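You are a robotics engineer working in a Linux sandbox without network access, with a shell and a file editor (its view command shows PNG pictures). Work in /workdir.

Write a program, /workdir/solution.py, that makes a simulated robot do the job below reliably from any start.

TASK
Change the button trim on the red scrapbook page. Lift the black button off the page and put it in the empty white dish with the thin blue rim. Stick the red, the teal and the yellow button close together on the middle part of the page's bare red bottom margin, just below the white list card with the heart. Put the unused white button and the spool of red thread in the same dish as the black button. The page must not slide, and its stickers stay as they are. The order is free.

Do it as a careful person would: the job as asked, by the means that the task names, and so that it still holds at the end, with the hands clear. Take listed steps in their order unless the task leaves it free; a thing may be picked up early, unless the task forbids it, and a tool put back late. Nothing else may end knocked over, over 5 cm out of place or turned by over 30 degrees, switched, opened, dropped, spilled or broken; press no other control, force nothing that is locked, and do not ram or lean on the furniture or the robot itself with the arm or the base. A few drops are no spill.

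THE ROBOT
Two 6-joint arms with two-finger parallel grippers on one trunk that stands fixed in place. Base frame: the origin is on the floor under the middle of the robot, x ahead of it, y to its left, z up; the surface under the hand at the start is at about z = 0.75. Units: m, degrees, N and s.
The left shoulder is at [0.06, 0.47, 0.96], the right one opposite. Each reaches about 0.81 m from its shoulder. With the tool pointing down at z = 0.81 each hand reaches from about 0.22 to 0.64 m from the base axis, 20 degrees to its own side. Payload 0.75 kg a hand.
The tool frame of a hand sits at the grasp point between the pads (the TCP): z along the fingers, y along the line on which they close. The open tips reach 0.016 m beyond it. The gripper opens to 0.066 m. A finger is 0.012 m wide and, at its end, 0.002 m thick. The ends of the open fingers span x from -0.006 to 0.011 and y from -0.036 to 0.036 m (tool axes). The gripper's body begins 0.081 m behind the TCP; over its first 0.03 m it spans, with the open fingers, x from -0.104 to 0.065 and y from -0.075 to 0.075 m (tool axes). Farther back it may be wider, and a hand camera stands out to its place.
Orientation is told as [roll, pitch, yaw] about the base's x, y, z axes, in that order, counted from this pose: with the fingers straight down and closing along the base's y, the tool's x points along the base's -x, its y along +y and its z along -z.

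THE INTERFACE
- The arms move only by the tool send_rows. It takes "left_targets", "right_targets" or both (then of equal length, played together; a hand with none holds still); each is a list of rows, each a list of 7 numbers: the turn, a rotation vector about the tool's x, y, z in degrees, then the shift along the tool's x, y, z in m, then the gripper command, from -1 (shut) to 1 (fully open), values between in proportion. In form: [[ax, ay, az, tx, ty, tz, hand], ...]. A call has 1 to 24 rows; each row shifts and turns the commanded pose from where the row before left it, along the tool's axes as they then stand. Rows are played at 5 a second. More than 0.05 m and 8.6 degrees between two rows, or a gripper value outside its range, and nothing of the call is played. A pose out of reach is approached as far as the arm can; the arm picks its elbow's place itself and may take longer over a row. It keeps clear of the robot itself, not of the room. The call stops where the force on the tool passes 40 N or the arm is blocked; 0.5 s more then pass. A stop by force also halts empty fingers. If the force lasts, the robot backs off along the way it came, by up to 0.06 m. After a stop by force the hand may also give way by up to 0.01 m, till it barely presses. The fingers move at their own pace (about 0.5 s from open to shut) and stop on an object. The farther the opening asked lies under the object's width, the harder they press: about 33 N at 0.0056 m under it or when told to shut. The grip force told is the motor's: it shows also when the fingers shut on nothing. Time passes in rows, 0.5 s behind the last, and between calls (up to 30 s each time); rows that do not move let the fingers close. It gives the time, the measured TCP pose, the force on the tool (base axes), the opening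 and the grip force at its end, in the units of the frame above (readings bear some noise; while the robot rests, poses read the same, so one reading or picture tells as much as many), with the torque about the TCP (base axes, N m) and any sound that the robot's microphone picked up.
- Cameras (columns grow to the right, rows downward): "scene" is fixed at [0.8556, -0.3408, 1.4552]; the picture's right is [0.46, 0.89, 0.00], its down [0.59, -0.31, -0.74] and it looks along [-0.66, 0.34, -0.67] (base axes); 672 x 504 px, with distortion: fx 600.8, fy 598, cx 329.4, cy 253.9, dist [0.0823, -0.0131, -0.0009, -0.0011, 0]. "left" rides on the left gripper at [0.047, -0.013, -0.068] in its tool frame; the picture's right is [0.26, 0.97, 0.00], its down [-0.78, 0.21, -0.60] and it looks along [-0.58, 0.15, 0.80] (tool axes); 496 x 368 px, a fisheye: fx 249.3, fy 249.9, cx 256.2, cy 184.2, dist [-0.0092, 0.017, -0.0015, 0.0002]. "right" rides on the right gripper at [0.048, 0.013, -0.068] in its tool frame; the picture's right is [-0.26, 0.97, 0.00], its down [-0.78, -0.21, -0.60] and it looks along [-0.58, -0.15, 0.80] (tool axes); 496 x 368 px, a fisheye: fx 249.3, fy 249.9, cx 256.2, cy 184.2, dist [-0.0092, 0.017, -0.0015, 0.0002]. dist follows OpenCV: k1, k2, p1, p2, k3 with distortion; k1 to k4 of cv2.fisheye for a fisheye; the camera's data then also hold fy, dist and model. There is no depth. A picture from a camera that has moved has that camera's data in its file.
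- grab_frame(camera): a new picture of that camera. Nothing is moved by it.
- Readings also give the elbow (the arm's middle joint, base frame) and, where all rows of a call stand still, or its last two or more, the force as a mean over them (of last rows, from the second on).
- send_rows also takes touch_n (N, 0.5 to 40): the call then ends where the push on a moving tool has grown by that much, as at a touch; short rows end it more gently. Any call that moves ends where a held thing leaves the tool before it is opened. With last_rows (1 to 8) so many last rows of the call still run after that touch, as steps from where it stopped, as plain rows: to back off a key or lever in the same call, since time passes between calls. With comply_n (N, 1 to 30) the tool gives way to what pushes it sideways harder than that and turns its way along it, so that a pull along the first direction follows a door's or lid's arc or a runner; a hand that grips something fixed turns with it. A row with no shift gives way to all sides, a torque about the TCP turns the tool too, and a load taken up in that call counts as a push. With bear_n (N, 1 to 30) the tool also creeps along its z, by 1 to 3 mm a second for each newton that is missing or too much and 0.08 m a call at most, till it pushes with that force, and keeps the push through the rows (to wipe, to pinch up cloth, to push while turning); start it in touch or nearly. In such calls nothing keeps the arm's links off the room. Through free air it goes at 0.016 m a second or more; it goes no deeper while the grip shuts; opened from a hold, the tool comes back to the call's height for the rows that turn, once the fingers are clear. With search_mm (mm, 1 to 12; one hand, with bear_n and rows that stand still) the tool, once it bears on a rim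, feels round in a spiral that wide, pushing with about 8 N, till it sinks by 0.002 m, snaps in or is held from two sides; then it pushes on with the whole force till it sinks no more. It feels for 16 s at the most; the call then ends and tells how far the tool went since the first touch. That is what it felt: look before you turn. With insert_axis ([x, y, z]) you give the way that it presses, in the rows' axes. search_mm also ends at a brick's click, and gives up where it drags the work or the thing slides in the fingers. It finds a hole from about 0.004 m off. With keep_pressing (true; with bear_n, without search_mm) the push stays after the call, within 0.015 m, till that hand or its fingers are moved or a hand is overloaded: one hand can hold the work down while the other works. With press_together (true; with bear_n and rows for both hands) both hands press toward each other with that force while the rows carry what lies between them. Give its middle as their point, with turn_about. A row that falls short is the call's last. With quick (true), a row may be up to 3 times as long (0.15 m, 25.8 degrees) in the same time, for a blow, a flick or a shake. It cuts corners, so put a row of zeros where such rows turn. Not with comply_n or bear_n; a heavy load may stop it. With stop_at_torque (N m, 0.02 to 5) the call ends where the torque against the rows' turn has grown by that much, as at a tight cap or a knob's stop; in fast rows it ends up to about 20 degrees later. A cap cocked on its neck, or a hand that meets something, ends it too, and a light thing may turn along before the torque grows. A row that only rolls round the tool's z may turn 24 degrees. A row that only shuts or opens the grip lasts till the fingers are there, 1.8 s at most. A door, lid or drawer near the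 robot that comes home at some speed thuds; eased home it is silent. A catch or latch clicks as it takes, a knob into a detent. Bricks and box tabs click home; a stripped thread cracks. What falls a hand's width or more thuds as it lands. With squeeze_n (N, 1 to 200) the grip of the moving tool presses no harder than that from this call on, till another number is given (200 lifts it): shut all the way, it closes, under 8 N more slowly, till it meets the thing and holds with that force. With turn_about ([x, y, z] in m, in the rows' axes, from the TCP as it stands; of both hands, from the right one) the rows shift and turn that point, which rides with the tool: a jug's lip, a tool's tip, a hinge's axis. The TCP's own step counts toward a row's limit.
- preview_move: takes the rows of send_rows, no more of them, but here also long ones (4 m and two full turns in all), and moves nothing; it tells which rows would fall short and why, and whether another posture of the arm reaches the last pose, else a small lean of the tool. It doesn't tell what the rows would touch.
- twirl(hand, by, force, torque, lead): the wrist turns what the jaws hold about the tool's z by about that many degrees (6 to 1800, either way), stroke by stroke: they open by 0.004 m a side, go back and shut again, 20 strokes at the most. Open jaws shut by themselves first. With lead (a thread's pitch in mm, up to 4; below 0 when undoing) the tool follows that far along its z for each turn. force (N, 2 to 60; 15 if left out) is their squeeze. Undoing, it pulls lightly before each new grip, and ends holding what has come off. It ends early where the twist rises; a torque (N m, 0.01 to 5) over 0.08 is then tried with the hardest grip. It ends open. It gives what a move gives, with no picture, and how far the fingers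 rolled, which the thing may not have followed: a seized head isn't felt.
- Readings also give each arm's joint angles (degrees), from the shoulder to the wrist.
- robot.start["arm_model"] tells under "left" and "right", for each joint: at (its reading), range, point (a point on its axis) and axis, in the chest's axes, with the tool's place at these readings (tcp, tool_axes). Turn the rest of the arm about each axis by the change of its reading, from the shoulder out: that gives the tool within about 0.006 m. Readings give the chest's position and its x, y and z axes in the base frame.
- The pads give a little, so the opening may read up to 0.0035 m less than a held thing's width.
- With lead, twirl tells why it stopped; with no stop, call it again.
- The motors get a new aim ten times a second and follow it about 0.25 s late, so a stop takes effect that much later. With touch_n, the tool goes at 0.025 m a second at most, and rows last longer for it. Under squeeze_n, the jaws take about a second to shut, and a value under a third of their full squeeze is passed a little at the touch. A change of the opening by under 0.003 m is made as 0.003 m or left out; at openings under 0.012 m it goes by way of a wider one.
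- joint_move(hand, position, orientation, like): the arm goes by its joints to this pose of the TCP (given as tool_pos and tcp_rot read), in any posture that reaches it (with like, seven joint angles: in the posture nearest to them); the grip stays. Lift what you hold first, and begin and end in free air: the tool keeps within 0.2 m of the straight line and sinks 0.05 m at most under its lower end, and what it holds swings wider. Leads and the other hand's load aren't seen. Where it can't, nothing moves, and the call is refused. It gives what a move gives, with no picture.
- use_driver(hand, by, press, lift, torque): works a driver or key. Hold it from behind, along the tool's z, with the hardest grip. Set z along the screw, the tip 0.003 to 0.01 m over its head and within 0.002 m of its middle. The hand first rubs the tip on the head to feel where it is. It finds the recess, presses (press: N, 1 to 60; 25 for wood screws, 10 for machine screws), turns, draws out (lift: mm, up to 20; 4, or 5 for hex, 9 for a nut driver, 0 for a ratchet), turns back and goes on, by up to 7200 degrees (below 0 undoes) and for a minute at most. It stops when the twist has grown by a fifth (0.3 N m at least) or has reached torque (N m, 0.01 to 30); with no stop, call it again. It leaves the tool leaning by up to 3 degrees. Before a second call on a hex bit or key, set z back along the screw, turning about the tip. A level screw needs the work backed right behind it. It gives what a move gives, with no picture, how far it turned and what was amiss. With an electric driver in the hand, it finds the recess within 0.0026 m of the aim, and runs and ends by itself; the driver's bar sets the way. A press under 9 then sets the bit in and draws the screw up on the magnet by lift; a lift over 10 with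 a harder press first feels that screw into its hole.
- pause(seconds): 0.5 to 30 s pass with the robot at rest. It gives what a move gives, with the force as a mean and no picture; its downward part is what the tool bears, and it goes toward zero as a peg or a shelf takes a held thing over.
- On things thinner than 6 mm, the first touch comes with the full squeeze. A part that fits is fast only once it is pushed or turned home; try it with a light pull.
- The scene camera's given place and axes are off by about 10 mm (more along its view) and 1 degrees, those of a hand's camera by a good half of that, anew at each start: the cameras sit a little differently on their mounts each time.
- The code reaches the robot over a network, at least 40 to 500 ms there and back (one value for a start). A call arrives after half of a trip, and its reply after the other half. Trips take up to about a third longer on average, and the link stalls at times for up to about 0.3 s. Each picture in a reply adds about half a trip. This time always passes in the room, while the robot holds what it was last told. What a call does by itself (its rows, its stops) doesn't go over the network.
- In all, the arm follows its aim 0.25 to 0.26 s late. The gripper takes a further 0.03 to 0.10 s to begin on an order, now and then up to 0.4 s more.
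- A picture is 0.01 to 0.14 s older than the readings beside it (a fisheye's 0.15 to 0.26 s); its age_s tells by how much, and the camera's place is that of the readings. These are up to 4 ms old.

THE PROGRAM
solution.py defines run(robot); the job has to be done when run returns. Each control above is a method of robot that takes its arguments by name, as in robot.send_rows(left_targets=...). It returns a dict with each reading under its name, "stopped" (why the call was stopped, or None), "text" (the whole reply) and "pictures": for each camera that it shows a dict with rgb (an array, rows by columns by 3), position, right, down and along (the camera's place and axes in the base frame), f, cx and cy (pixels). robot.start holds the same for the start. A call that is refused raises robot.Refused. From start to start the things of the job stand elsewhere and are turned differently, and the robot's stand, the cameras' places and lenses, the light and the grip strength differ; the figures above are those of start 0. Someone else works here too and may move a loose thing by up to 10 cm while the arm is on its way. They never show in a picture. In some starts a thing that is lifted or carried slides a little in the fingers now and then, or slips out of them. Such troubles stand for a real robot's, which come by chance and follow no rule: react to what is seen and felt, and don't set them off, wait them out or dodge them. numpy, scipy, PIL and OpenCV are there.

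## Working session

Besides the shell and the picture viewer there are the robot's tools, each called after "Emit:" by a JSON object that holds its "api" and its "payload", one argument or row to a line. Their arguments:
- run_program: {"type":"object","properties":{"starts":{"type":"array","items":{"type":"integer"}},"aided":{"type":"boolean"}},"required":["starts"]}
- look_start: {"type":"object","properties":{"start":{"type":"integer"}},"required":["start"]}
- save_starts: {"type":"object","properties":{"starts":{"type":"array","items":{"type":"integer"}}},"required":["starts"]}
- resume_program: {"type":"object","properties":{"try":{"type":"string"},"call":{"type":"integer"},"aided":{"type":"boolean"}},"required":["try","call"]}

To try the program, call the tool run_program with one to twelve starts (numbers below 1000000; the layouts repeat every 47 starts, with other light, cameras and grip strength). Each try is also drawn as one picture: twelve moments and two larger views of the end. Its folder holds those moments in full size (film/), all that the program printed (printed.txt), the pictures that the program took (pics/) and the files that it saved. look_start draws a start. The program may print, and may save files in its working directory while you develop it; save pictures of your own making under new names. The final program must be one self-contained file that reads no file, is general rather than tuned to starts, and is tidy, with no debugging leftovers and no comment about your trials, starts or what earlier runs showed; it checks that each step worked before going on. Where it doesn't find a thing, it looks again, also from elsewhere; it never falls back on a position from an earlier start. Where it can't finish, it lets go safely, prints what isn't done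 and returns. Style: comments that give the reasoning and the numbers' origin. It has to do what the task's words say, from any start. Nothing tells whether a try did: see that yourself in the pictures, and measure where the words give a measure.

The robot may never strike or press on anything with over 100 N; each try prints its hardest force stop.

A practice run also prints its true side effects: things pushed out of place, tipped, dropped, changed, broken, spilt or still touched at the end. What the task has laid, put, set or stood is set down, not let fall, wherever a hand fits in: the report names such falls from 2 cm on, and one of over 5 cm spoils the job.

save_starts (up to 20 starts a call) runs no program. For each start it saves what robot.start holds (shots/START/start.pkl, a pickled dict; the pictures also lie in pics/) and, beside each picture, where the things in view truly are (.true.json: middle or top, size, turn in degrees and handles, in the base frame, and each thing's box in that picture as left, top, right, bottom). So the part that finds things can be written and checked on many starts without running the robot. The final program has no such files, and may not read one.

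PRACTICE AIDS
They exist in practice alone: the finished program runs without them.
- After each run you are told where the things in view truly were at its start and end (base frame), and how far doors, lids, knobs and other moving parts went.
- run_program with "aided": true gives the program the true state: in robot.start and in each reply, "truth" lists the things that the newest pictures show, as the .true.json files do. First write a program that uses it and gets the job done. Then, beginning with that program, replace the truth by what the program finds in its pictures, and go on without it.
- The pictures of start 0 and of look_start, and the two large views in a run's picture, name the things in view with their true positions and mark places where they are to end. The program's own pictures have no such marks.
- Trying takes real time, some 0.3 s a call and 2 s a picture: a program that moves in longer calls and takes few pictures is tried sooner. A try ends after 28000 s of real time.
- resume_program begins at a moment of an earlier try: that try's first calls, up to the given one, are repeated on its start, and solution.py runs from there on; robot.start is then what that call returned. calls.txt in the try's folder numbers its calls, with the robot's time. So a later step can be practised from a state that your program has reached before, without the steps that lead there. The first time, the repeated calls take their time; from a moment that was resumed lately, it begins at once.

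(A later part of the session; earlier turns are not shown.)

```bash
cd /workdir; cat src/3_calib.py src/4_page.py
```

```text
# ---------------------------------------------------------------- calibration

def finger_outline(view, errors):
    """Pixels along the edges of both open fingers, and the normals that point off them."""
    position, axes = view.owner.mount(errors)
    pixels, normals = [], []
    for side in (1, -1):
        corners = (FINGER + [0, view.gap / 2, 0]) * [1, side, 1]
        for first, count in ((0, 10), (2, 6), (3, 12)):
            a, b = corners[first], corners[first + 1]
            points = a + np.linspace(0.15, 0.85, count)[:, None] * (b - a)
            edge = view.pixels((points - position) @ axes)
            along = np.gradient(edge, axis=0) * side
            pixels.append(edge)
            normals.append(along[:, ::-1] * [-1, 1] / np.linalg.norm(along, axis=1)[:, None])
    return np.vstack(pixels), np.vstack(normals)


def find_fingers(views):
    """Find the open fingers' edges in one hand's pictures and fit the camera's mount to them.

    Returns the misfit (pixels) as a function of that arm's errors.
    """
    view, arm = views[0], views[0].owner
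    # The background changes from picture to picture and is mostly light; the black fingers stay.
    light = np.percentile([v.rgb.max(2) for v in views], 75, axis=0).astype(np.float32)
    light = np.minimum(light / np.median(light[:80, 150:350]), 0.8)
    blurred = cv2.GaussianBlur(light, (0, 0), 1.5)
    # The mount is off by up to 15 mm, which is 40 pixels at the fingertips: first a plain search.
    shifts = np.array(list(itertools.product(range(-44, 45, 2), repeat=2)))[:, None]
    best = []
    for depth in range(-16, 17, 4):
        edge, normals = finger_outline(view, np.r_[np.zeros(8), depth, 0, 0, 0])
        step = (sample(blurred, edge + shifts + 3 * normals) - sample(blurred, edge + shifts - 3 * normals)).mean(1)
        best.append((step.max(), edge + shifts[step.argmax()]))
    contrast, found = max(best, key=lambda entry: entry[0])
    if contrast < 0.15:
        raise Trouble(f"the {arm.side} camera does not show its fingers")

    def with_mount(mount):
        return np.r_[arm.errors[:6], mount, np.zeros(6 - len(mount))]

    mount = least_squares(lambda m: (finger_outline(view, with_mount(m))[0] - found).ravel(), np.zeros(3)).x
    mount = np.r_[mount, 0, 0, 0]
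    sharp = cv2.GaussianBlur(light, (0, 0), 0.7)
    for width in (5, 3, 2):
        edge, normals = finger_outline(view, with_mount(mount))
        offsets = np.arange(-width, width + 0.01, 0.1)
        across = edge[:, None] + offsets[:, None] * normals[:, None]
        step = sample(sharp, across + 0.7 * normals[:, None]) - sample(sharp, across - 0.7 * normals[:, None])
        found = edge + offsets[step.argmax(1)][:, None] * normals

        def misfit(errors, found=found, normals=normals):
            return ((finger_outline(view, errors)[0] - found) * normals).sum(1)

        mount = least_squares(lambda m: np.r_[misfit(with_mount(m)) / 0.5, m / arm.SPREAD[6:]], mount, loss="soft_l1").x
    arm.errors = with_mount(mount)
    return misfit


class Calibration:
    """Fits the joints' offsets and the cameras' mounts so that all pictures agree on the flat page."""

    def __init__(self, owners):
        self.owners, self.views, self.pairs, self.fingers = owners, [], [], {}
        self.sift = cv2.SIFT_create(1500, contrastThreshold=0.02)

    def describe(self, view, page):
        """Features of the page's print: place, ray, descriptor, and whether each is on the red paper."""
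        grid = Grid(page.middle, 0.21, 0.0007)
        rgb, valid = grid.picture(view, PAPER)
        valid &= page.covers(grid.xy, 0.02)
        mask = cv2.erode(valid.astype(np.uint8), np.ones((15, 15), np.uint8))
        points, descriptors = self.sift.detectAndCompute(rgb.mean(2).astype(np.uint8), mask)
        if len(points) < 20:
            return None
        xy = grid.corner + grid.step * np.array([point.pt[::-1] for point in points])
        rays = (at(xy, PAPER) - view.position) @ view.axes
        red = cv2.blur((rgb[..., 0] > 1.4 * rgb[..., 1:].max(2)).astype(np.float32), (15, 15))
        on_paper = red[tuple(np.round((xy - grid.corner) / grid.step).astype(int).T)] > 0.6
        return xy, rays / np.linalg.norm(rays, axis=1)[:, None], descriptors, on_paper

    @staticmethod
    def match(a, b):
        """Rays of the same spots of print in two views, or None."""
        pairs = np.array([(m.queryIdx, m.trainIdx) for m, second in cv2.BFMatcher().knnMatch(a[2], b[2], k=2)
                          if m.distance < 0.75 * second.distance and apart(a[0][m.queryIdx], b[0][m.trainIdx]) < 0.07])
        if len(pairs) < 20:
            return None
        _, agree = cv2.findHomography(a[0][pairs[:, 0]] * 1000, b[0][pairs[:, 1]] * 1000, cv2.RANSAC, 1.5)
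        if agree is None or agree.sum() < 20:
            return None
        pairs = pairs[agree[:, 0] > 0]
        on_paper = a[3][pairs[:, 0]]
        pairs = np.vstack([part[::len(part) // 30 + 1] for part in (pairs[on_paper], pairs[~on_paper])])
        return a[1][pairs[:, 0]], b[1][pairs[:, 1]], a[3][pairs[:, 0]]

    def add(self, view, page):
        view.features = self.describe(view, page)
        if view.features is None:
            return
        for other in self.views:
            rays = self.match(view.features, other.features)
            if rays is not None:
                self.pairs.append((view, other, *rays))
        self.views.append(view)

    def links(self, owner):
        """How many pairs of this owner's own views share print."""
        return sum(a.owner is owner and b.owner is owner for a, b, *_ in self.pairs)

    def misfit(self, vector):
        errors = dict(zip(self.owners, np.split(vector, np.cumsum([len(o.errors) for o in self.owners])[:-1])))
        poses = {view: view.owner.camera_pose(view.q, errors[view.owner]) for view in self.views}
        parts = []
        for a, b, rays_a, rays_b, on_paper in self.pairs:
            spots, slopes, pixel = [], [], []
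            for view, rays in ((a, rays_a), (b, rays_b)):
                position, rays = poses[view][0], rays @ poses[view][1].T
                slopes.append(rays[:, :2] / rays[:, 2:])
                spots.append(position[:2] + (PAPER - position[2]) * slopes[-1])
                pixel.append((PAPER - position[2]) / rays[:, 2] / view.focal[0])
            gap, parallax, noise = spots[0] - spots[1], slopes[0] - slopes[1], 0.5 * np.hypot(*pixel)
            # Print off the red paper lies at an unknown height: leave out what a height would explain.
            height = ~on_paper * (gap * parallax).sum(1) / ((parallax ** 2).sum(1) + (noise / 0.005) ** 2)
            parts.append(((gap - height[:, None] * parallax) / noise[:, None]).ravel())
        parts += [misfit(errors[arm]) / 0.3 for arm, misfit in self.fingers.items()]
        return np.concatenate(parts + [errors[owner] / owner.SPREAD for owner in self.owners])

    def solve(self):
        vector = np.concatenate([owner.errors for owner in self.owners])
        vector = least_squares(self.misfit, vector, loss="soft_l1", max_nfev=25, ftol=1e-5).x
        for owner in self.owners:
            owner.errors, vector = vector[:len(owner.errors)], vector[len(owner.errors):]
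        for view in self.views:
            view.place()
# ---------------------------------------------------------------- the page

def ramp(value, low, high):
    """0 at low, 1 at high, linear between."""
    return np.clip((value - low) / (high - low), 0, 1)


def tints(rgb):
    """Red and blue against green as log ratios, which shade and exposure leave nearly alone."""
    logs = np.log(rgb + 8)
    return logs[..., 0] - logs[..., 1], logs[..., 2] - logs[..., 1]


def redness(rgb):
    red, blue = tints(rgb)
    return ramp(red, 0.25, 0.5) * ramp(blue, -0.45, -0.25)


def blueness(rgb):
    red, blue = tints(rgb)
    return ramp(blue - red, 0.4, 0.7) * ramp(blue, 0.1, 0.25)


class Page:
    """The 12 inch page. Its own frame: u to the right and v upward as one reads it, from its middle."""

    HALF = 0.1525
    # What covers the red paper, as (left, right, bottom, top), measured on a flattened picture of the page:
    # left photo with its stickers, the strip beside it, typewriter, list card, right panel, dotted tab.
    COVERED = np.array([[-152.5, -33, -82, 98], [-152.5, -102, -123, 0], [-102, -49, -107, 0],
                        [-58, 17.5, -99, 4], [24, 152.5, -113, 94], [47.5, 86, -139, 117]]) / 1000
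    SKIES = np.array([[-125, -33, -35, 57], [40, 110, -60, 87]]) / 1000     # the blue of the photos

    def __init__(self, views):
        """Search the whole table, at any turn, for the pattern of red paper and blue photos."""
        grid, patch = Grid((0.6, 0.0), np.array([0.5, 0.7]), 0.005), Grid((0, 0), 0.26, 0.005)
        pictures = [grid.picture(view, PAPER) for view in views]
        pictures = [(rgb, valid & (rgb.max(-1) > 60)) for rgb, valid in pictures]      # the arms are black
        count = sum(valid for _, valid in pictures)
        red, blue = (np.float32(sum(colour(rgb) * valid for rgb, valid in pictures) / np.maximum(count, 1))
                     for colour in (redness, blueness))

        def overlap(image, pattern):
            return cv2.filter2D(np.float32(image), -1, np.float32(pattern), borderType=cv2.BORDER_CONSTANT)

        best = (0, None, None)
        for yaw in range(0, 360, 4):
            uv = patch.xy @ turn(2, yaw)[:2, :2]
            near = abs(uv).max(-1) < self.HALF + 0.03
            bare, sky = self.bare(uv, 0.005), self.inside(uv, self.SKIES, 0.005)
            # Colour where it belongs counts for the pose; colour elsewhere, or missing, counts against it.
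            score = overlap(red, 2.6 * bare - near) + overlap(blue, 2.6 * sky - near) - 0.6 * overlap(count > 0, bare + sky)
            if score.max() > best[0]:
                best = score.max(), grid.xy.reshape(-1, 2)[score.argmax()], yaw
        self.score, self.middle, self.yaw = best
        if self.score * grid.step ** 2 < 0.004:     # the pattern has 0.045 square metres: a tenth of it will do
            raise Trouble("the red page is not to be seen")

    @staticmethod
    def inside(uv, boxes, blur):
        """1 within any of the boxes, 0 outside, with edges that are blur wide."""
        u, v = uv[..., :1], uv[..., 1:]
        depth = np.minimum(np.minimum(u - boxes[:, 0], boxes[:, 1] - u), np.minimum(v - boxes[:, 2], boxes[:, 3] - v))
        return ramp(depth.max(-1), -blur / 2, blur / 2)

    def bare(self, uv, blur):
        return ramp(self.HALF - abs(uv).max(-1), -blur / 2, blur / 2) * (1 - self.inside(uv, self.COVERED, blur))

    def local(self, xy):
        return (np.asarray(xy)[..., :2] - self.middle) @ turn(2, self.yaw)[:2, :2]

    def world(self, uv):
        return self.middle + turn(2, self.yaw)[:2, :2] @ uv

    def covers(self, xy, margin=0.0):
        return abs(self.local(xy)).max(-1) < self.HALF + margin

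    def blank(self, xy):
        """Off the page or on its bare bottom margin: elsewhere the print is full of white things with dark spots."""
        uv = self.local(xy)
        return ~self.covers(xy) | ((self.bare(uv, 0.002) > 0.5) & (uv[..., 1] < -0.1))

    def refine(self, views):
        """Fit the outline of the bare red paper near the bottom margin; returns the share that agrees."""
        grid = Grid(self.world((0, -0.12)), 0.2, 0.0015)
        xy, red = [], []
        for view in views:
            rgb, valid = grid.picture(view, PAPER)
            # Closing fills in the white script, whose strokes are up to 3 mm wide.
            found = cv2.morphologyEx(np.float32(redness(rgb) * valid), cv2.MORPH_CLOSE, np.ones((3, 3)))
            valid = ndimage.binary_erosion(valid, iterations=2) & self.covers(grid.xy, 0.02) & (self.local(grid.xy)[..., 1] < -0.09)
            xy.append(grid.xy[valid])
            red.append(found[valid])
        xy, red = np.vstack(xy), np.concatenate(red)
        if red.sum() * grid.step ** 2 < 0.001:
            return 0.0
        for blur in (0.02, 0.004):
            uv = self.local(xy)

            def misfit(change, uv=uv, blur=blur):
                return self.bare((uv - change[:2] / 1000) @ turn(2, change[2])[:2, :2], blur) - red

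            change = least_squares(lambda c: np.r_[misfit(c), 0.1 * c], np.zeros(3), diff_step=0.01, max_nfev=15).x
            self.middle, self.yaw = self.world(change[:2] / 1000), self.yaw + change[2]
        wanted = self.bare(self.local(xy), 0.004)
        return np.minimum(wanted, red).sum() / np.maximum(wanted, red).sum()
```

```bash
cd /workdir; cat src/5_things.py src/6_plan.py
```

```text
# ---------------------------------------------------------------- the loose things

class Flat:
    """A view flattened at one height, in millimetres, for asking what lies around every second point of it."""

    RIM = 60        # the widest circle that is asked for

    def __init__(self, view, grid, z):
        self.view, self.xy = view, grid.xy[::2, ::2]
        rgb, valid = grid.picture(view, z)
        rgb[~valid] = np.nan
        self.red, self.blue = tints(rgb)
        # Log brightness, 0 for the white table, which fills the brightest tenth of any picture.
        self.light = np.log((rgb.max(-1) + 8) / np.percentile(view.rgb.max(-1), 90))
        rays = at(self.xy, z) - view.position
        distance = np.linalg.norm(rays, axis=-1)
        self.pixel = distance * np.sqrt(distance / abs(rays[..., 2])) / view.focal[0]       # what a pixel covers
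        self.slant = apart(rays, (0, 0)) / abs(rays[..., 2])

    def around(self, image, radius, count=24):
        """The image's values at count places on a circle about each point, along the first axis."""
        padded, (rows, columns) = np.pad(image, self.RIM, constant_values=np.nan), image.shape
        steps = self.RIM + np.round(1000 * radius * unit(np.arange(count) * 360 / count)).astype(int)
        return np.stack([padded[i:i + rows:2, j:j + columns:2] for i, j in steps])

    def tinted(self, tint):
        """1 where the colour has the given hue, though gloss may halve its strength; no tint stands for grey."""
        strength = np.hypot(*tint)
        if not strength:
            return ramp(np.hypot(self.red, self.blue), 0.3, 0.17)       # lamps and cameras tinge a grey by 0.1
        along, across = (self.red * tint[0] + self.blue * tint[1]) / strength, (self.red * tint[1] - self.blue * tint[0]) / strength
        return ramp(along / strength, 0.3, 0.5) * ramp(abs(across), 0.35, 0.2)

    def darkest(self):
        return cv2.erode(np.nan_to_num(self.light, nan=9), np.ones((3, 3))) + 0 * self.light


def share(evidence, least=0.5):
    """Mean over a circle; NaN where less than that part of the circle is in view."""
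    count = np.isfinite(evidence).sum(0)
    return np.nansum(evidence, 0) / np.where(count >= least * len(evidence), count, np.nan)


class Thing:
    """Something round. xy is its last known place, floor the height that it stands on, and seen tells
    whether a picture has shown it there.

    The fingertips take it GRIP_HEIGHT above its floor and GRIP_AHEAD beyond its middle, come down with
    ROOM to spare on either side, and let it go RELEASE above its new floor.
    """

    dark = False

    def __init__(self, name, diameter, height):
        self.name, self.radius, self.height = name, diameter / 2, height
        self.widths = diameter, diameter        # the least and the most that the jaws may find of it
        self.xy, self.floor, self.seen = None, TABLE, False

    @property
    def top(self):
        return self.floor + self.height

    def surface(self, distance):
        """The height of its top at this distance from its middle."""
        return self.top

    def postures(self):
        """Steps through the ways in which it may rest; it stays in the one at which the caller stops."""
        yield

    def askew(self, heading):
        """By how many degrees jaws of this heading miss the way in which it has to be taken."""
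        return 0.0

    def locate(self, views, middle, half, page, avoid=()):
        """Its likeliest place within a patch and how likely that is, from 0 to 1; sharper views count more."""
        grid = Grid(middle, np.asarray(half) + self.radius + 0.006, 0.001)
        total, weights = 0, 1e-9
        for view in views:
            flat = Flat(view, grid, self.top)
            likeness = self.likeness(flat, page)
            weight = np.isfinite(likeness) * np.minimum(0.0012 / flat.pixel, 1) ** 3
            total, weights = total + np.nan_to_num(likeness) * weight, weights + weight
        score = total / (weights + 0.05) * (abs(flat.xy - np.asarray(middle)[:2]) <= half).all(-1)
        for spot in avoid:
            score[apart(flat.xy, spot) < 0.02] = 0
        best = np.unravel_index(score.argmax(), score.shape)
        return flat.xy[best], score[best]

    def centre(self, view, xy, z, least=0.15):
        """Its middle, to a fraction of a millimetre, within 7 mm of xy with its top at height z; or None.

        The holes give it: whatever shows through them differs from the plain face around them. The match
        runs up to 1 and must reach least.
        """
        plain = self.radius - 0.003
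        grid, patch = Grid(xy, plain + 0.007, 0.0002), Grid((0, 0), plain, 0.0002)
        rgb, valid = grid.picture(view, z)
        smooth = cv2.medianBlur(rgb.astype(np.uint8), 2 * round(2.5 * self.HOLE / grid.step) + 1)
        odd = np.float32(valid * ramp(abs(np.log((rgb + 8) / (smooth + 8.0))).mean(-1), self.HOLE_CONTRAST / 5, self.HOLE_CONTRAST))
        scores = []
        for angle in range(0, 90, 10):
            distance = apart(patch.xy[..., None, :], self.HOLE_RING * unit(angle + np.arange(4) * 90)).min(-1)
            holes, face = distance < self.HOLE, (distance > self.HOLE) & (apart(patch.xy, (0, 0)) < plain)
            scores.append(cv2.filter2D(odd, -1, holes / holes.sum() - 2 * face / face.sum()))
        score = np.max(scores, 0) * (apart(grid.xy, xy) < 0.007)
        self.last = score.max()  #DEV
        return grid.xy.reshape(-1, 2)[score.argmax()] if score.max() > least else None


class Button(Thing):
    """5.5 mm thick, with four holes. tint is as tints() gives it."""

    HOLE, HOLE_RING, HOLE_CONTRAST = 0.00115, 0.0038, 0.2
    # It is let go just clear of the page: while it is both held and stuck, the arm's tremor would move the page.
    GRIP_HEIGHT, GRIP_AHEAD, ROOM, RELEASE = 0.0025, 0.0, 0.0045, 0.0035

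    def __init__(self, name, diameter, tint, dark=False):
        super().__init__(name, diameter, 0.0055)
        self.tint, self.dark = tint, dark

    def likeness(self, flat, page):
        colour, darkest, white = flat.tinted(self.tint), flat.darkest(), not (self.dark or any(self.tint))
        if not any(self.tint):
            colour *= abs(self.dark - ramp(flat.light, -1.3, -0.95))
        face = flat.around(flat.light, 0.0078)
        plain = share(flat.around(colour, 0.0078) * flat.around(colour, 0.75 * self.radius) * ramp(abs(face - share(face)), 0.3, 0.15))
        if white:       # white on white shows only by the ring of shade around it, 5 to 20 % deep
            beyond = flat.around(flat.light, self.radius + 0.01)
            shade = np.minimum(face, beyond + 0.04) - flat.around(darkest, self.radius + 0.001)
            outline = share(ramp(shade, 0.02, 0.07) * ramp(abs(beyond - share(beyond)), 0.4, 0.2)) ** 3
            outline *= ramp(share(face) - share(flat.around(darkest, 0.003)), 0.01, 0.06)
        else:
            outline = share(1 - flat.around(colour, self.radius + 0.005)) ** 2
        # Four dark spots a quarter turn apart, at any of six turns, with the face's own colour between them.
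        spots = flat.around(darkest, self.HOLE_RING).reshape(4, 6, *face.shape[1:]).max(0)
        between = np.roll(flat.around(flat.light, self.HOLE_RING), 3, 0).reshape(4, 6, *face.shape[1:]).mean(0)
        holes = np.nan_to_num(ramp((np.minimum(between, share(face)) - spots).max(0), 0.05, 0.3))
        # The page's print has all colours, so there the holes have to show.
        unprinted = ~page.covers(flat.xy, 0.005) | self.dark
        likeness = np.fmax(unprinted * plain * outline * (0.7 + 0.3 * holes), 0.75 * plain ** 4 * holes)
        return likeness * page.blank(flat.xy) if white else likeness


class Spool(Thing):
    """43 mm long: red thread, 25 mm thick and 32 mm long, between white flanges of 28 mm with a hole.

    It stands, but after a slip it may lie along the compass direction axis; its top is then taken to be at
    the height of that axis, where its outline is widest.
    """

    HOLE, HOLE_RING, HOLE_CONTRAST = 0.00325, 0.0, 1.0      # the hole is far darker than any shade on the top

    def __init__(self):
        super().__init__("spool", 0.028, 0.043)
        self.widths, self.axis = (0.017, 0.028), 0.0        # the jaws sink into the thread as far as its core
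        self.rest(lying=False)

    def rest(self, lying):
        self.lying = lying
        self.radius, self.height = (0.026, 0.014) if lying else (0.014, 0.043)
        # The leaning pads cross its middle a little above the tips. Lying, it may come down on a button.
        self.GRIP_HEIGHT, self.GRIP_AHEAD, self.ROOM, self.RELEASE = (
            (0.008, 0.003, 0.0, 0.007) if lying else (0.018, 0.005, 0.01, -0.0005))

    def surface(self, distance):
        return self.top + self.lying * self.height

    def postures(self):
        for _ in range(2):
            yield
            self.rest(not self.lying)

    def askew(self, heading):
        return self.lying * abs(wrap(2 * (heading - self.axis))) / 2

    def likeness(self, flat, page):
        return self.lying_likeness(flat, page) if self.lying else self.standing_likeness(flat, page)

    def standing_likeness(self, flat, page):
        face = flat.around(flat.light, 0.009)
        plain = share(flat.around(flat.tinted((0, 0)) * ramp(flat.light, -1.5, -1.1), 0.009) * ramp(abs(face - share(face)), 0.3, 0.15))
        depth = share(face) - flat.around(flat.light, 0.001, 4).max(0)
        # Seen aslant, the thread shows beside the top; from straight above, the hole is black.
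        toward = flat.view.position[:2] - flat.xy
        toward /= np.linalg.norm(toward, axis=-1)[..., None] + 1e-9
        (thread, seen), (left, _), (right, _) = (
            flat.view.colours(at(flat.xy + 0.012 * toward + aside * toward[..., ::-1] * (1, -1), self.floor + 0.014))
            for aside in (0, 0.02, -0.02))
        thread = redness(thread) * (1 - 0.6 * np.maximum(redness(left), redness(right)))
        aslant = np.where(seen, thread * ramp(depth, 0.03, 0.2), np.nan)
        likeness = plain * np.where(flat.slant > 0.25, aslant, ramp(depth, 0.5, 1.0))
        return likeness * np.where(page.covers(flat.xy), 0.6, 1) * page.blank(flat.xy)

    @staticmethod
    def lying_likeness(flat, page):
        """A red patch that is longer than the red button is wide. Seen well aslant, a standing spool is one, too."""
        red = ramp(flat.red, 0.35, 0.6) * ramp(flat.blue, -0.45, -0.25)
        ends = np.nan_to_num(flat.around(red, 0.015)).reshape(2, 12, *flat.slant.shape).min(0)
        patch = share(flat.around(red, 0.009)) ** 2 * ramp(ends.mean(0), 0.1, 0.4)
        on_white = share(flat.around(flat.tinted((0, 0)) * ramp(flat.light, -1.5, -1.1), 0.025)) ** 2
        return np.where(flat.slant < 0.7, patch * on_white * ~page.covers(flat.xy), np.nan)

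    def centre(self, view, xy, z, least=0.15):
        """Lying, the oblong of its thread gives the middle and the axis; the red button would fill 60 % of it."""
        if not self.lying:
            return super().centre(view, xy, z, least)
        grid, patch = Grid(xy, 0.034, 0.0005), Grid((0, 0), 0.027, 0.0005)
        rgb, valid = grid.picture(view, z)
        angles, scores = range(0, 180, 5), []
        for angle in angles:
            beyond = (abs(patch.xy @ turn(2, angle)[:2, :2]) - (0.016, 0.013)).max(-1)
            thread, edge = beyond < 0, (beyond > 0) & (beyond < 0.004)
            scores.append(cv2.filter2D(np.float32(valid * redness(rgb)), -1, thread / thread.sum() - edge / edge.sum()))
        score = (np.array(scores) - 0.6) / 0.4 * (apart(grid.xy, xy) < 0.007)
        best = np.unravel_index(score.argmax(), score.shape)
        self.last = score.max()  #DEV
        if score[best] <= least:
            return None
        self.axis = angles[best[0]]
        return grid.xy[best[1:]]


class Dish(Thing):
    """A shallow white bowl; found by touch, its flat bottom is 8 mm above the table and 60 mm wide."""

    BOTTOM, FLAT = 0.008, 0.03

    def surface(self, distance):
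        return self.floor + np.interp(distance, (self.FLAT, self.radius), (self.BOTTOM, self.height))

    def likeness(self, flat, page):
        white = flat.tinted((0, 0)) * ramp(flat.light, -1.6, -1.2)
        inside, farther_in = flat.around(flat.light, self.radius - 0.0055, 36), flat.around(flat.light, self.radius - 0.0105, 36)
        rim = ramp(inside - flat.around(flat.darkest(), self.radius - 0.001, 36), 0.04, 0.14) * ramp(abs(inside - farther_in), 0.2, 0.1)
        # Fingers that are over it hide most of the rim; away from its known place, a short arc may be a shadow's.
        known = self.xy is not None and apart(flat.xy, self.xy) < 0.015
        rim = share(rim * flat.around(white, self.radius - 0.0055, 36), np.where(known, 0.3, 0.55))
        return rim ** 2 * np.nan_to_num(share(flat.around(white, 0.038)), nan=1)
# ---------------------------------------------------------------- poses and routes

PLATFORM_FRONT, PLATFORM_TOP = 0.178, 0.83      # the robot's own deck, which overhangs the table's near edge
TILTS = (24, 28, 32, 35, 38)                    # at 38 degrees the hand's underside is 28 mm above the tips

Stance = collections.namedtuple("Stance", "cost heading")


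def hand_points(opening):
    """Points along the edges of the hand that may touch something, in the tool frame, from the tips."""
    finger = [(FINGER[3], (-0.022, 0.005, -0.045)), (FINGER[1], (0.022, 0.028, -0.042)), (FINGER[3], FINGER[1])]
    # The rail that the fingers ride on, the camera above it and the housing under it, within the given outline.
    body = [((-0.035, 0, -0.081), (-0.035, 0.075, -0.081)), ((0.035, 0, -0.081), (0.035, 0.075, -0.081)),
            ((0.065, 0, -0.081), (0.065, 0.035, -0.081)), ((0.055, 0, -0.062), (0.055, 0.03, -0.062)),
            ((-0.104, 0, -0.097), (-0.104, 0.025, -0.097)), ((-0.112, 0.025, -0.12), (-0.06, 0.025, -0.085))]
    half = np.vstack([np.linspace(a, b, 7) + (0, opening / 2, 0) for a, b in finger] + [np.linspace(a, b, 5) for a, b in body])
    return np.vstack([half, half * (1, -1, 1)]) - TIP


def headroom(points, things, margin):
    """The least height of the points above the things, and the deck, that lie within margin of them."""
    ground = np.where(points[:, 0] < PLATFORM_FRONT + margin, PLATFORM_TOP, 0.0)
    for thing in things:
        distance = apart(points, thing.xy)
        ground = np.where(distance < thing.radius + margin, np.maximum(ground, thing.surface(distance + margin)), ground)
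    return (points[:, 2] - ground).min()


def strain(q):
    """How awkward a posture is: 0 at ease, infinite where it will not do.

    Near a straight elbow the joints' friction reads as a force of 40 N and stops the arm; near a straight
    wrist the two rolls swing about; the rolls end at 175 degrees.
    """
    _, _, elbow, forearm_roll, wrist, hand_roll = q
    if not (28 < elbow < 150 and 18 < wrist < 115 and max(abs(forearm_roll), abs(hand_roll)) < 165):
        return np.inf
    return (max(55 - elbow, 0) / 10) ** 2 + (max(elbow - 125, 0) / 15) ** 2 + (max(34 - wrist, 0) / 7) ** 2


def best_stance(arm, tip, opening, things, tilt, dislike):
    """The heading in which this arm has the most ease and room with its fingertips at tip."""
    best, points = Stance(np.inf, 0), hand_points(opening)
    radial = bearing(tip - arm.chain.shoulder)
    for offset in range(-120, 121, 4):
        axes = leaning(radial + offset, tilt)
        # Headings turned toward the robot keep the hand's bulk off the deck, and need no long roll between them.
        cost = min(((offset * arm.outward + 35) / 70) ** 2, 1.5)
        cost += strain(arm.joints(tip, axes)) + dislike(radial + offset)
        if cost < best.cost:
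            placed = tip + points @ axes.T
            cost += sum(price for margin, price in ((0.015, 1), (0.008, 3), (0.003, 30)) if headroom(placed, things, margin) < margin / 3)
            best = min(best, Stance(cost, radial + offset))
    return best


def route(arm, goal, things, cruise, hanging, bow):
    """Joint vectors that take the tips to those of goal, at the height cruise or over what is higher.

    The way bows out to the left by bow. The three wrist joints turn evenly, which keeps them off their ends; the other three carry the tips.
    """
    start, end = arm.tip, arm.pose(goal)[0]
    count = int(max((apart(start, end) + 2 * abs(bow)) / 0.025, abs(goal - arm.q)[3:].max() / 7)) + 2
    postures, line = np.linspace(arm.q, goal, count), np.linspace(start, end, count)
    line[:, :2] += bow * np.sin(np.linspace(0, np.pi, count))[:, None] * unit(bearing(end - start) + 90)

    def carry(q, tip):
        for _ in range(3):
            q = q + np.r_[np.clip(np.linalg.solve(arm.levers(q)[:, :3], tip - arm.pose(q)[0]), -15, 15), 0, 0, 0]
        return q

    points = hand_points(arm.gap)
    for q, tip in zip(postures, line):
        placed = tip + points @ arm.pose(carry(q, tip))[1].T - hanging * UP
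        # The arm tracks its path within about 12 mm.
        tip[2] += max(0.0, cruise - tip[2], 0.014 - min(headroom(placed, things, 0.02), placed[:, 2].min() - TABLE))
    line[:, 2] = (line[:, 2] - np.maximum(apart(line[:, None], line) - 0.025, 0)).max(1)     # climb early, at 45 degrees
    return [carry(q, tip) for q, tip in zip(postures, line)] + [goal]


def lowest_route(arm, goal, things, cruise, hanging):
    """Straight; but a load goes round what is tall where it can, as it might not survive a fall from there."""
    def cost(path):
        return sum(max(arm.pose(q)[0][2] - hanging - TABLE - 0.045, 0) for q in path)

    best = route(arm, goal, things, cruise, hanging, 0.0)
    for bow in (0.03, -0.03, 0.06, -0.06, 0.1, -0.1, 0.14, -0.14):
        if arm.load and cost(best) > 0.005:
            path = route(arm, goal, things, cruise, hanging, bow)
            if cost(path) < cost(best) - 0.005 and all(40 < q[2] < 145 for q in path):
                best = path
    return best
```

```bash
cd /workdir; cat src/7_bench.py
```

```text
# ---------------------------------------------------------------- knowing the table

WHOLE_TABLE = (0.45, 0.0), np.array([0.28, 0.45])      # middle and half size of what the hands can reach
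NEARBY = 0.12           # someone may move a thing by up to 0.1 m
SURE = 0.5              # a likeness above that of the scraps and the print
CARD = TABLE + 0.0016   # the top of the list card, on which the black button lies


class Bench:
    """The arms, the cameras and what they have seen on the table."""

    def __init__(self, robot):
        self.robot, self.page = robot, None
        self.arms = [Arm(robot, side) for side in ("left", "right")]
        self.active, self.first_views = self.arms[0], []
        self.scene = SceneCamera(robot.start["pictures"]["scene"])
        self.dish, self.spool = Dish("dish", 0.11, 0.024), Spool()
        self.black, self.white = Button("black button", 0.023, (0, 0), dark=True), Button("white button", 0.03, (0, 0))
        self.red, self.teal = Button("red button", 0.025, (0.98, 0.08)), Button("teal button", 0.023, (-0.49, 0.05))
        self.yellow = Button("yellow button", 0.028, (0.25, -0.89))
        # The spool comes before the red button, whose search must leave out the red thread.
        self.things = [self.dish, self.spool, self.black, self.white, self.red, self.teal, self.yellow]

    def around(self, *but):
        """The things that a hand has to keep clear of."""
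        return [thing for thing in self.things if thing.xy is not None and thing not in but]

    def overview(self):
        return View(self.robot.grab_frame(camera="scene")["pictures"]["scene"], self.scene)

    def travel(self, arm, tip, axes):
        """Take the tips to a point: an empty hand above the spool's height, a load no higher than it must go."""
        load = arm.load
        cruise, hanging = (TABLE + 0.04, load.GRIP_HEIGHT) if load else (TABLE + 0.075, 0.0)
        if self.spool.xy is None:
            cruise += 0.04
        for tries_left in (2, 1, 0):
            try:
                return arm.follow(lowest_route(arm, arm.joints(tip, axes), self.around(load), cruise, hanging))
            except Halt:        # mostly the joints' friction, which the robot takes for a force
                if not tries_left:
                    raise

    def park(self, arm):
        """Beside the shoulder, out of the other arm's way and of the scene camera's view."""
        tip = np.array([0.3, 0.42 * arm.outward, 1.0])
        if np.linalg.norm(arm.tip - tip) > 0.05:
            arm.opening = FULL_GAP
            self.travel(arm, tip, leaning(-70 * arm.outward, 10))

    def use(self, arm):
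        """Make this the arm that works, with the other out of its way."""
        self.park(self.arms[arm is self.arms[0]])
        self.active = arm
        return arm

    def look_from(self, arm, xy, back, aside, z, turned, tilt):
        """A picture of xy, taken from nearer the shoulder and to one side, with the hand turned inward."""
        radial = bearing(xy - arm.chain.shoulder[:2])
        while True:
            tip = at(xy - back * unit(radial) + aside * arm.outward * unit(radial + 90), z)
            axes = leaning(radial - turned * arm.outward, tilt)
            if arm.joints(tip, axes)[2] > 45:
                break
            back, tilt = back + 0.01, min(tilt + 1, 42)
        tip[2] += max(0.0, 0.02 - headroom(tip + hand_points(arm.opening) @ axes.T, self.around(arm.load), 0.02))
        self.travel(arm, tip, axes)
        return arm.look()

    def find_page(self):
        """A first place of the page: from the scene camera, else from the hands' cameras high over the table."""
        views = [self.overview()]
        for arm, aside in itertools.product(self.arms, (0.0, 0.25)):
            with contextlib.suppress(Trouble):
                self.page = Page(views)
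                return views[0]
            views.append(self.look_from(self.use(arm), np.array([0.6, aside * arm.outward]), 0.15, 0, 1.05, 20, 35))
        self.page = Page(views)
        return views[0]

    def calibrate(self):
        """Show each hand's camera the page in postures like those of the work, and fit. Returns the views."""
        for arm in self.arms:
            self.park(arm)
        calibration, views = Calibration([*self.arms, self.scene]), [self.find_page()]
        calibration.add(views[0], self.page)
        margin = self.page.world((0, -0.1))
        for arm in sorted(self.arms, key=lambda arm: -apart(margin, arm.chain.shoulder)):
            own = [self.use(arm).look()]
            # Heights, sides, turns and tilts differ, so that each joint's offset shows in its own way.
            for stand in ((0.22, -0.05, 1.0, 30, 20), (0.12, 0.1, 0.93, 50, 25), (0.08, 0.08, 0.85, 20, 32),
                          (0.08, -0.03, 0.85, 45, 32), (0.12, -0.08, 0.92, 20, 30)):
                with contextlib.suppress(Halt):
                    own.append(self.look_from(arm, margin, *stand))
            calibration.fingers[arm] = find_fingers(own)
            for view in own:
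                view.place()
                view.valid = view.usable_pixels()
                calibration.add(view, self.page)
            if calibration.links(arm) < 2:
                raise Trouble(f"the {arm.side} camera's pictures of the page do not match")
            views += own
        calibration.solve()
        self.page = Page(views)
        if self.page.refine(views) < SURE:
            raise Trouble("the page's margin is not to be made out")
        return views

    def in_dish(self, xy):
        return xy is not None and self.dish.xy is not None and apart(xy, self.dish.xy) < self.dish.radius - 0.01

    def floor_at(self, xy):
        if self.in_dish(xy):
            return self.dish.surface(apart(xy, self.dish.xy))
        if self.page.covers(xy):
            return PAPER if self.page.bare(self.page.local(xy), 0.002) > 0.5 else CARD
        return TABLE

    def note(self, thing, xy, seen):
        """Record where a thing is; the dish takes its contents along."""
        if thing is self.dish:
            for other in self.around(thing):
                if self.in_dish(other.xy):
                    other.xy = other.xy + xy - thing.xy
        else:
            thing.floor = self.floor_at(xy)
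        thing.xy, thing.seen = xy, seen

    def likeliest(self, thing, views, middle, half, decoys=()):
        """The place in a patch of these views that looks like the thing, or None."""
        twins = [self.spool.xy] if thing is self.red and self.spool.xy is not None else []
        xy, likeness = thing.locate(views, middle, half, self.page, [*twins, *decoys])
        return xy if likeness > SURE else None

    def spot(self, thing, views, middle, half):
        """Look for a thing in a patch of these views and note its place; tells whether it was there."""
        xy = self.likeliest(thing, views, middle, half)
        if xy is not None:
            self.note(thing, xy, seen=True)
        return xy is not None

    def confirm(self, thing, view, middle, half):
        """Like spot, for one close view: here the thing's holes have to show, too."""
        if thing is self.dish:
            return self.spot(thing, [view], middle, half)
        # Its colour may not tell (red on red, white on white); then the holes do, unless they are another's.
        alone = middle is thing.xy and all(apart(other.xy, middle) > 0.018 for other in self.around(thing, self.dish))
        # Holes match by 0.7 and more, print on scraps by up to 0.5; black on black they may be fainter than that.
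        for guess, least in ((self.likeliest(thing, [view], middle, half), 0.2 if thing.dark else 0.6),
                             (middle if alone else None, 0.6)):
            xy = None if guess is None else thing.centre(view, guess, self.floor_at(guess) + thing.height, least)
            if xy is not None:
                self.note(thing, xy, seen=True)
                return True
        return False

    def clutter(self, spots, half):
        """How uneven the table looks about each spot, as a range of log brightness, in the view where it is least."""
        points, ranges = at(spots[:, None] + Grid((0, 0), half, 0.003).xy.reshape(-1, 2), TABLE), []
        for view in self.first_views:
            rgb, shown = view.colours(points)
            ranges.append(np.where(shown.all(1), np.ptp(np.log(rgb + 8), axis=1).max(-1), np.inf))
        return np.min(ranges, 0)

    def watch(self, arm):
        """A new picture from this hand; it also tells whether the tall things still stand where they did."""
        view = arm.look()
        for thing in self.around(arm.load):
            if thing in (self.dish, self.spool) and apart(thing.xy, arm.tip) < 0.25:
                self.spot(thing, [view], thing.xy, NEARBY)
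        return view

    def examine(self, thing, xy):
        """Close pictures about xy from up to three sides. Returns the one that shows the thing, or None."""
        arm = self.active
        if not arm.load:
            arm = self.use(min(self.arms, key=lambda arm: apart(xy, arm.chain.shoulder) - 0.1 * (arm is self.active)))
            arm.opening = FULL_GAP
        for back, aside, height, turned in ((0.0, 0.0, 0.07, 40), (0.05, 0.0, 0.13, 10), (-0.03, -0.04, 0.1, 70)):
            z = TABLE + (arm.load.GRIP_HEIGHT + 0.04 if arm.load else height)
            with contextlib.suppress(Halt):
                view = self.look_from(arm, xy, back, aside, z, turned, 34)
                if any(self.confirm(thing, view, xy, NEARBY) for _ in thing.postures()):
                    return view
        return None

    def leads(self, thing):
        """Places where a thing may be: its last, then what looks like it from afar as the hands scan the table."""
        tried, views = [], []
        if thing.xy is not None:
            tried.append(thing.xy)
            yield thing.xy
        stands = itertools.product(self.arms, ((0.36, 0.28), (0.52, 0.28), (0.66, 0.08), (0.5, 0.05), (0.34, 0.05)))
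        for arm, (x, y) in [(None, (0, 0)), *(() if self.active.load else stands)]:
            if arm:
                self.use(arm).opening = FULL_GAP
                with contextlib.suppress(Halt):
                    views = views[-2:] + [self.look_from(arm, np.array([x, y * arm.outward]), 0.06, 0.0, TABLE + 0.13, 40, 34)]
            wide = views + [self.overview()]
            for xy in [self.likeliest(thing, wide, *WHOLE_TABLE, tried) for _ in thing.postures()]:
                if xy is not None:
                    tried.append(xy)
                    yield xy

    def search(self, thing):
        """Look for a thing anew, till a close picture shows it. Returns that picture."""
        for xy in self.leads(thing):
            view = self.examine(thing, xy)
            if view:
                return view
        raise Unseen(f"the {thing.name} is not to be seen")

    def survey(self):
        self.first_views = self.calibrate()
        self.black.floor = CARD
        for thing in self.things:
            self.spot(thing, self.first_views, *WHOLE_TABLE)
        # The tall things have to be known before a hand goes low.
        for thing in (self.dish, self.spool):
            if not thing.seen:
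                with contextlib.suppress(Unseen):
                    self.search(thing)
```

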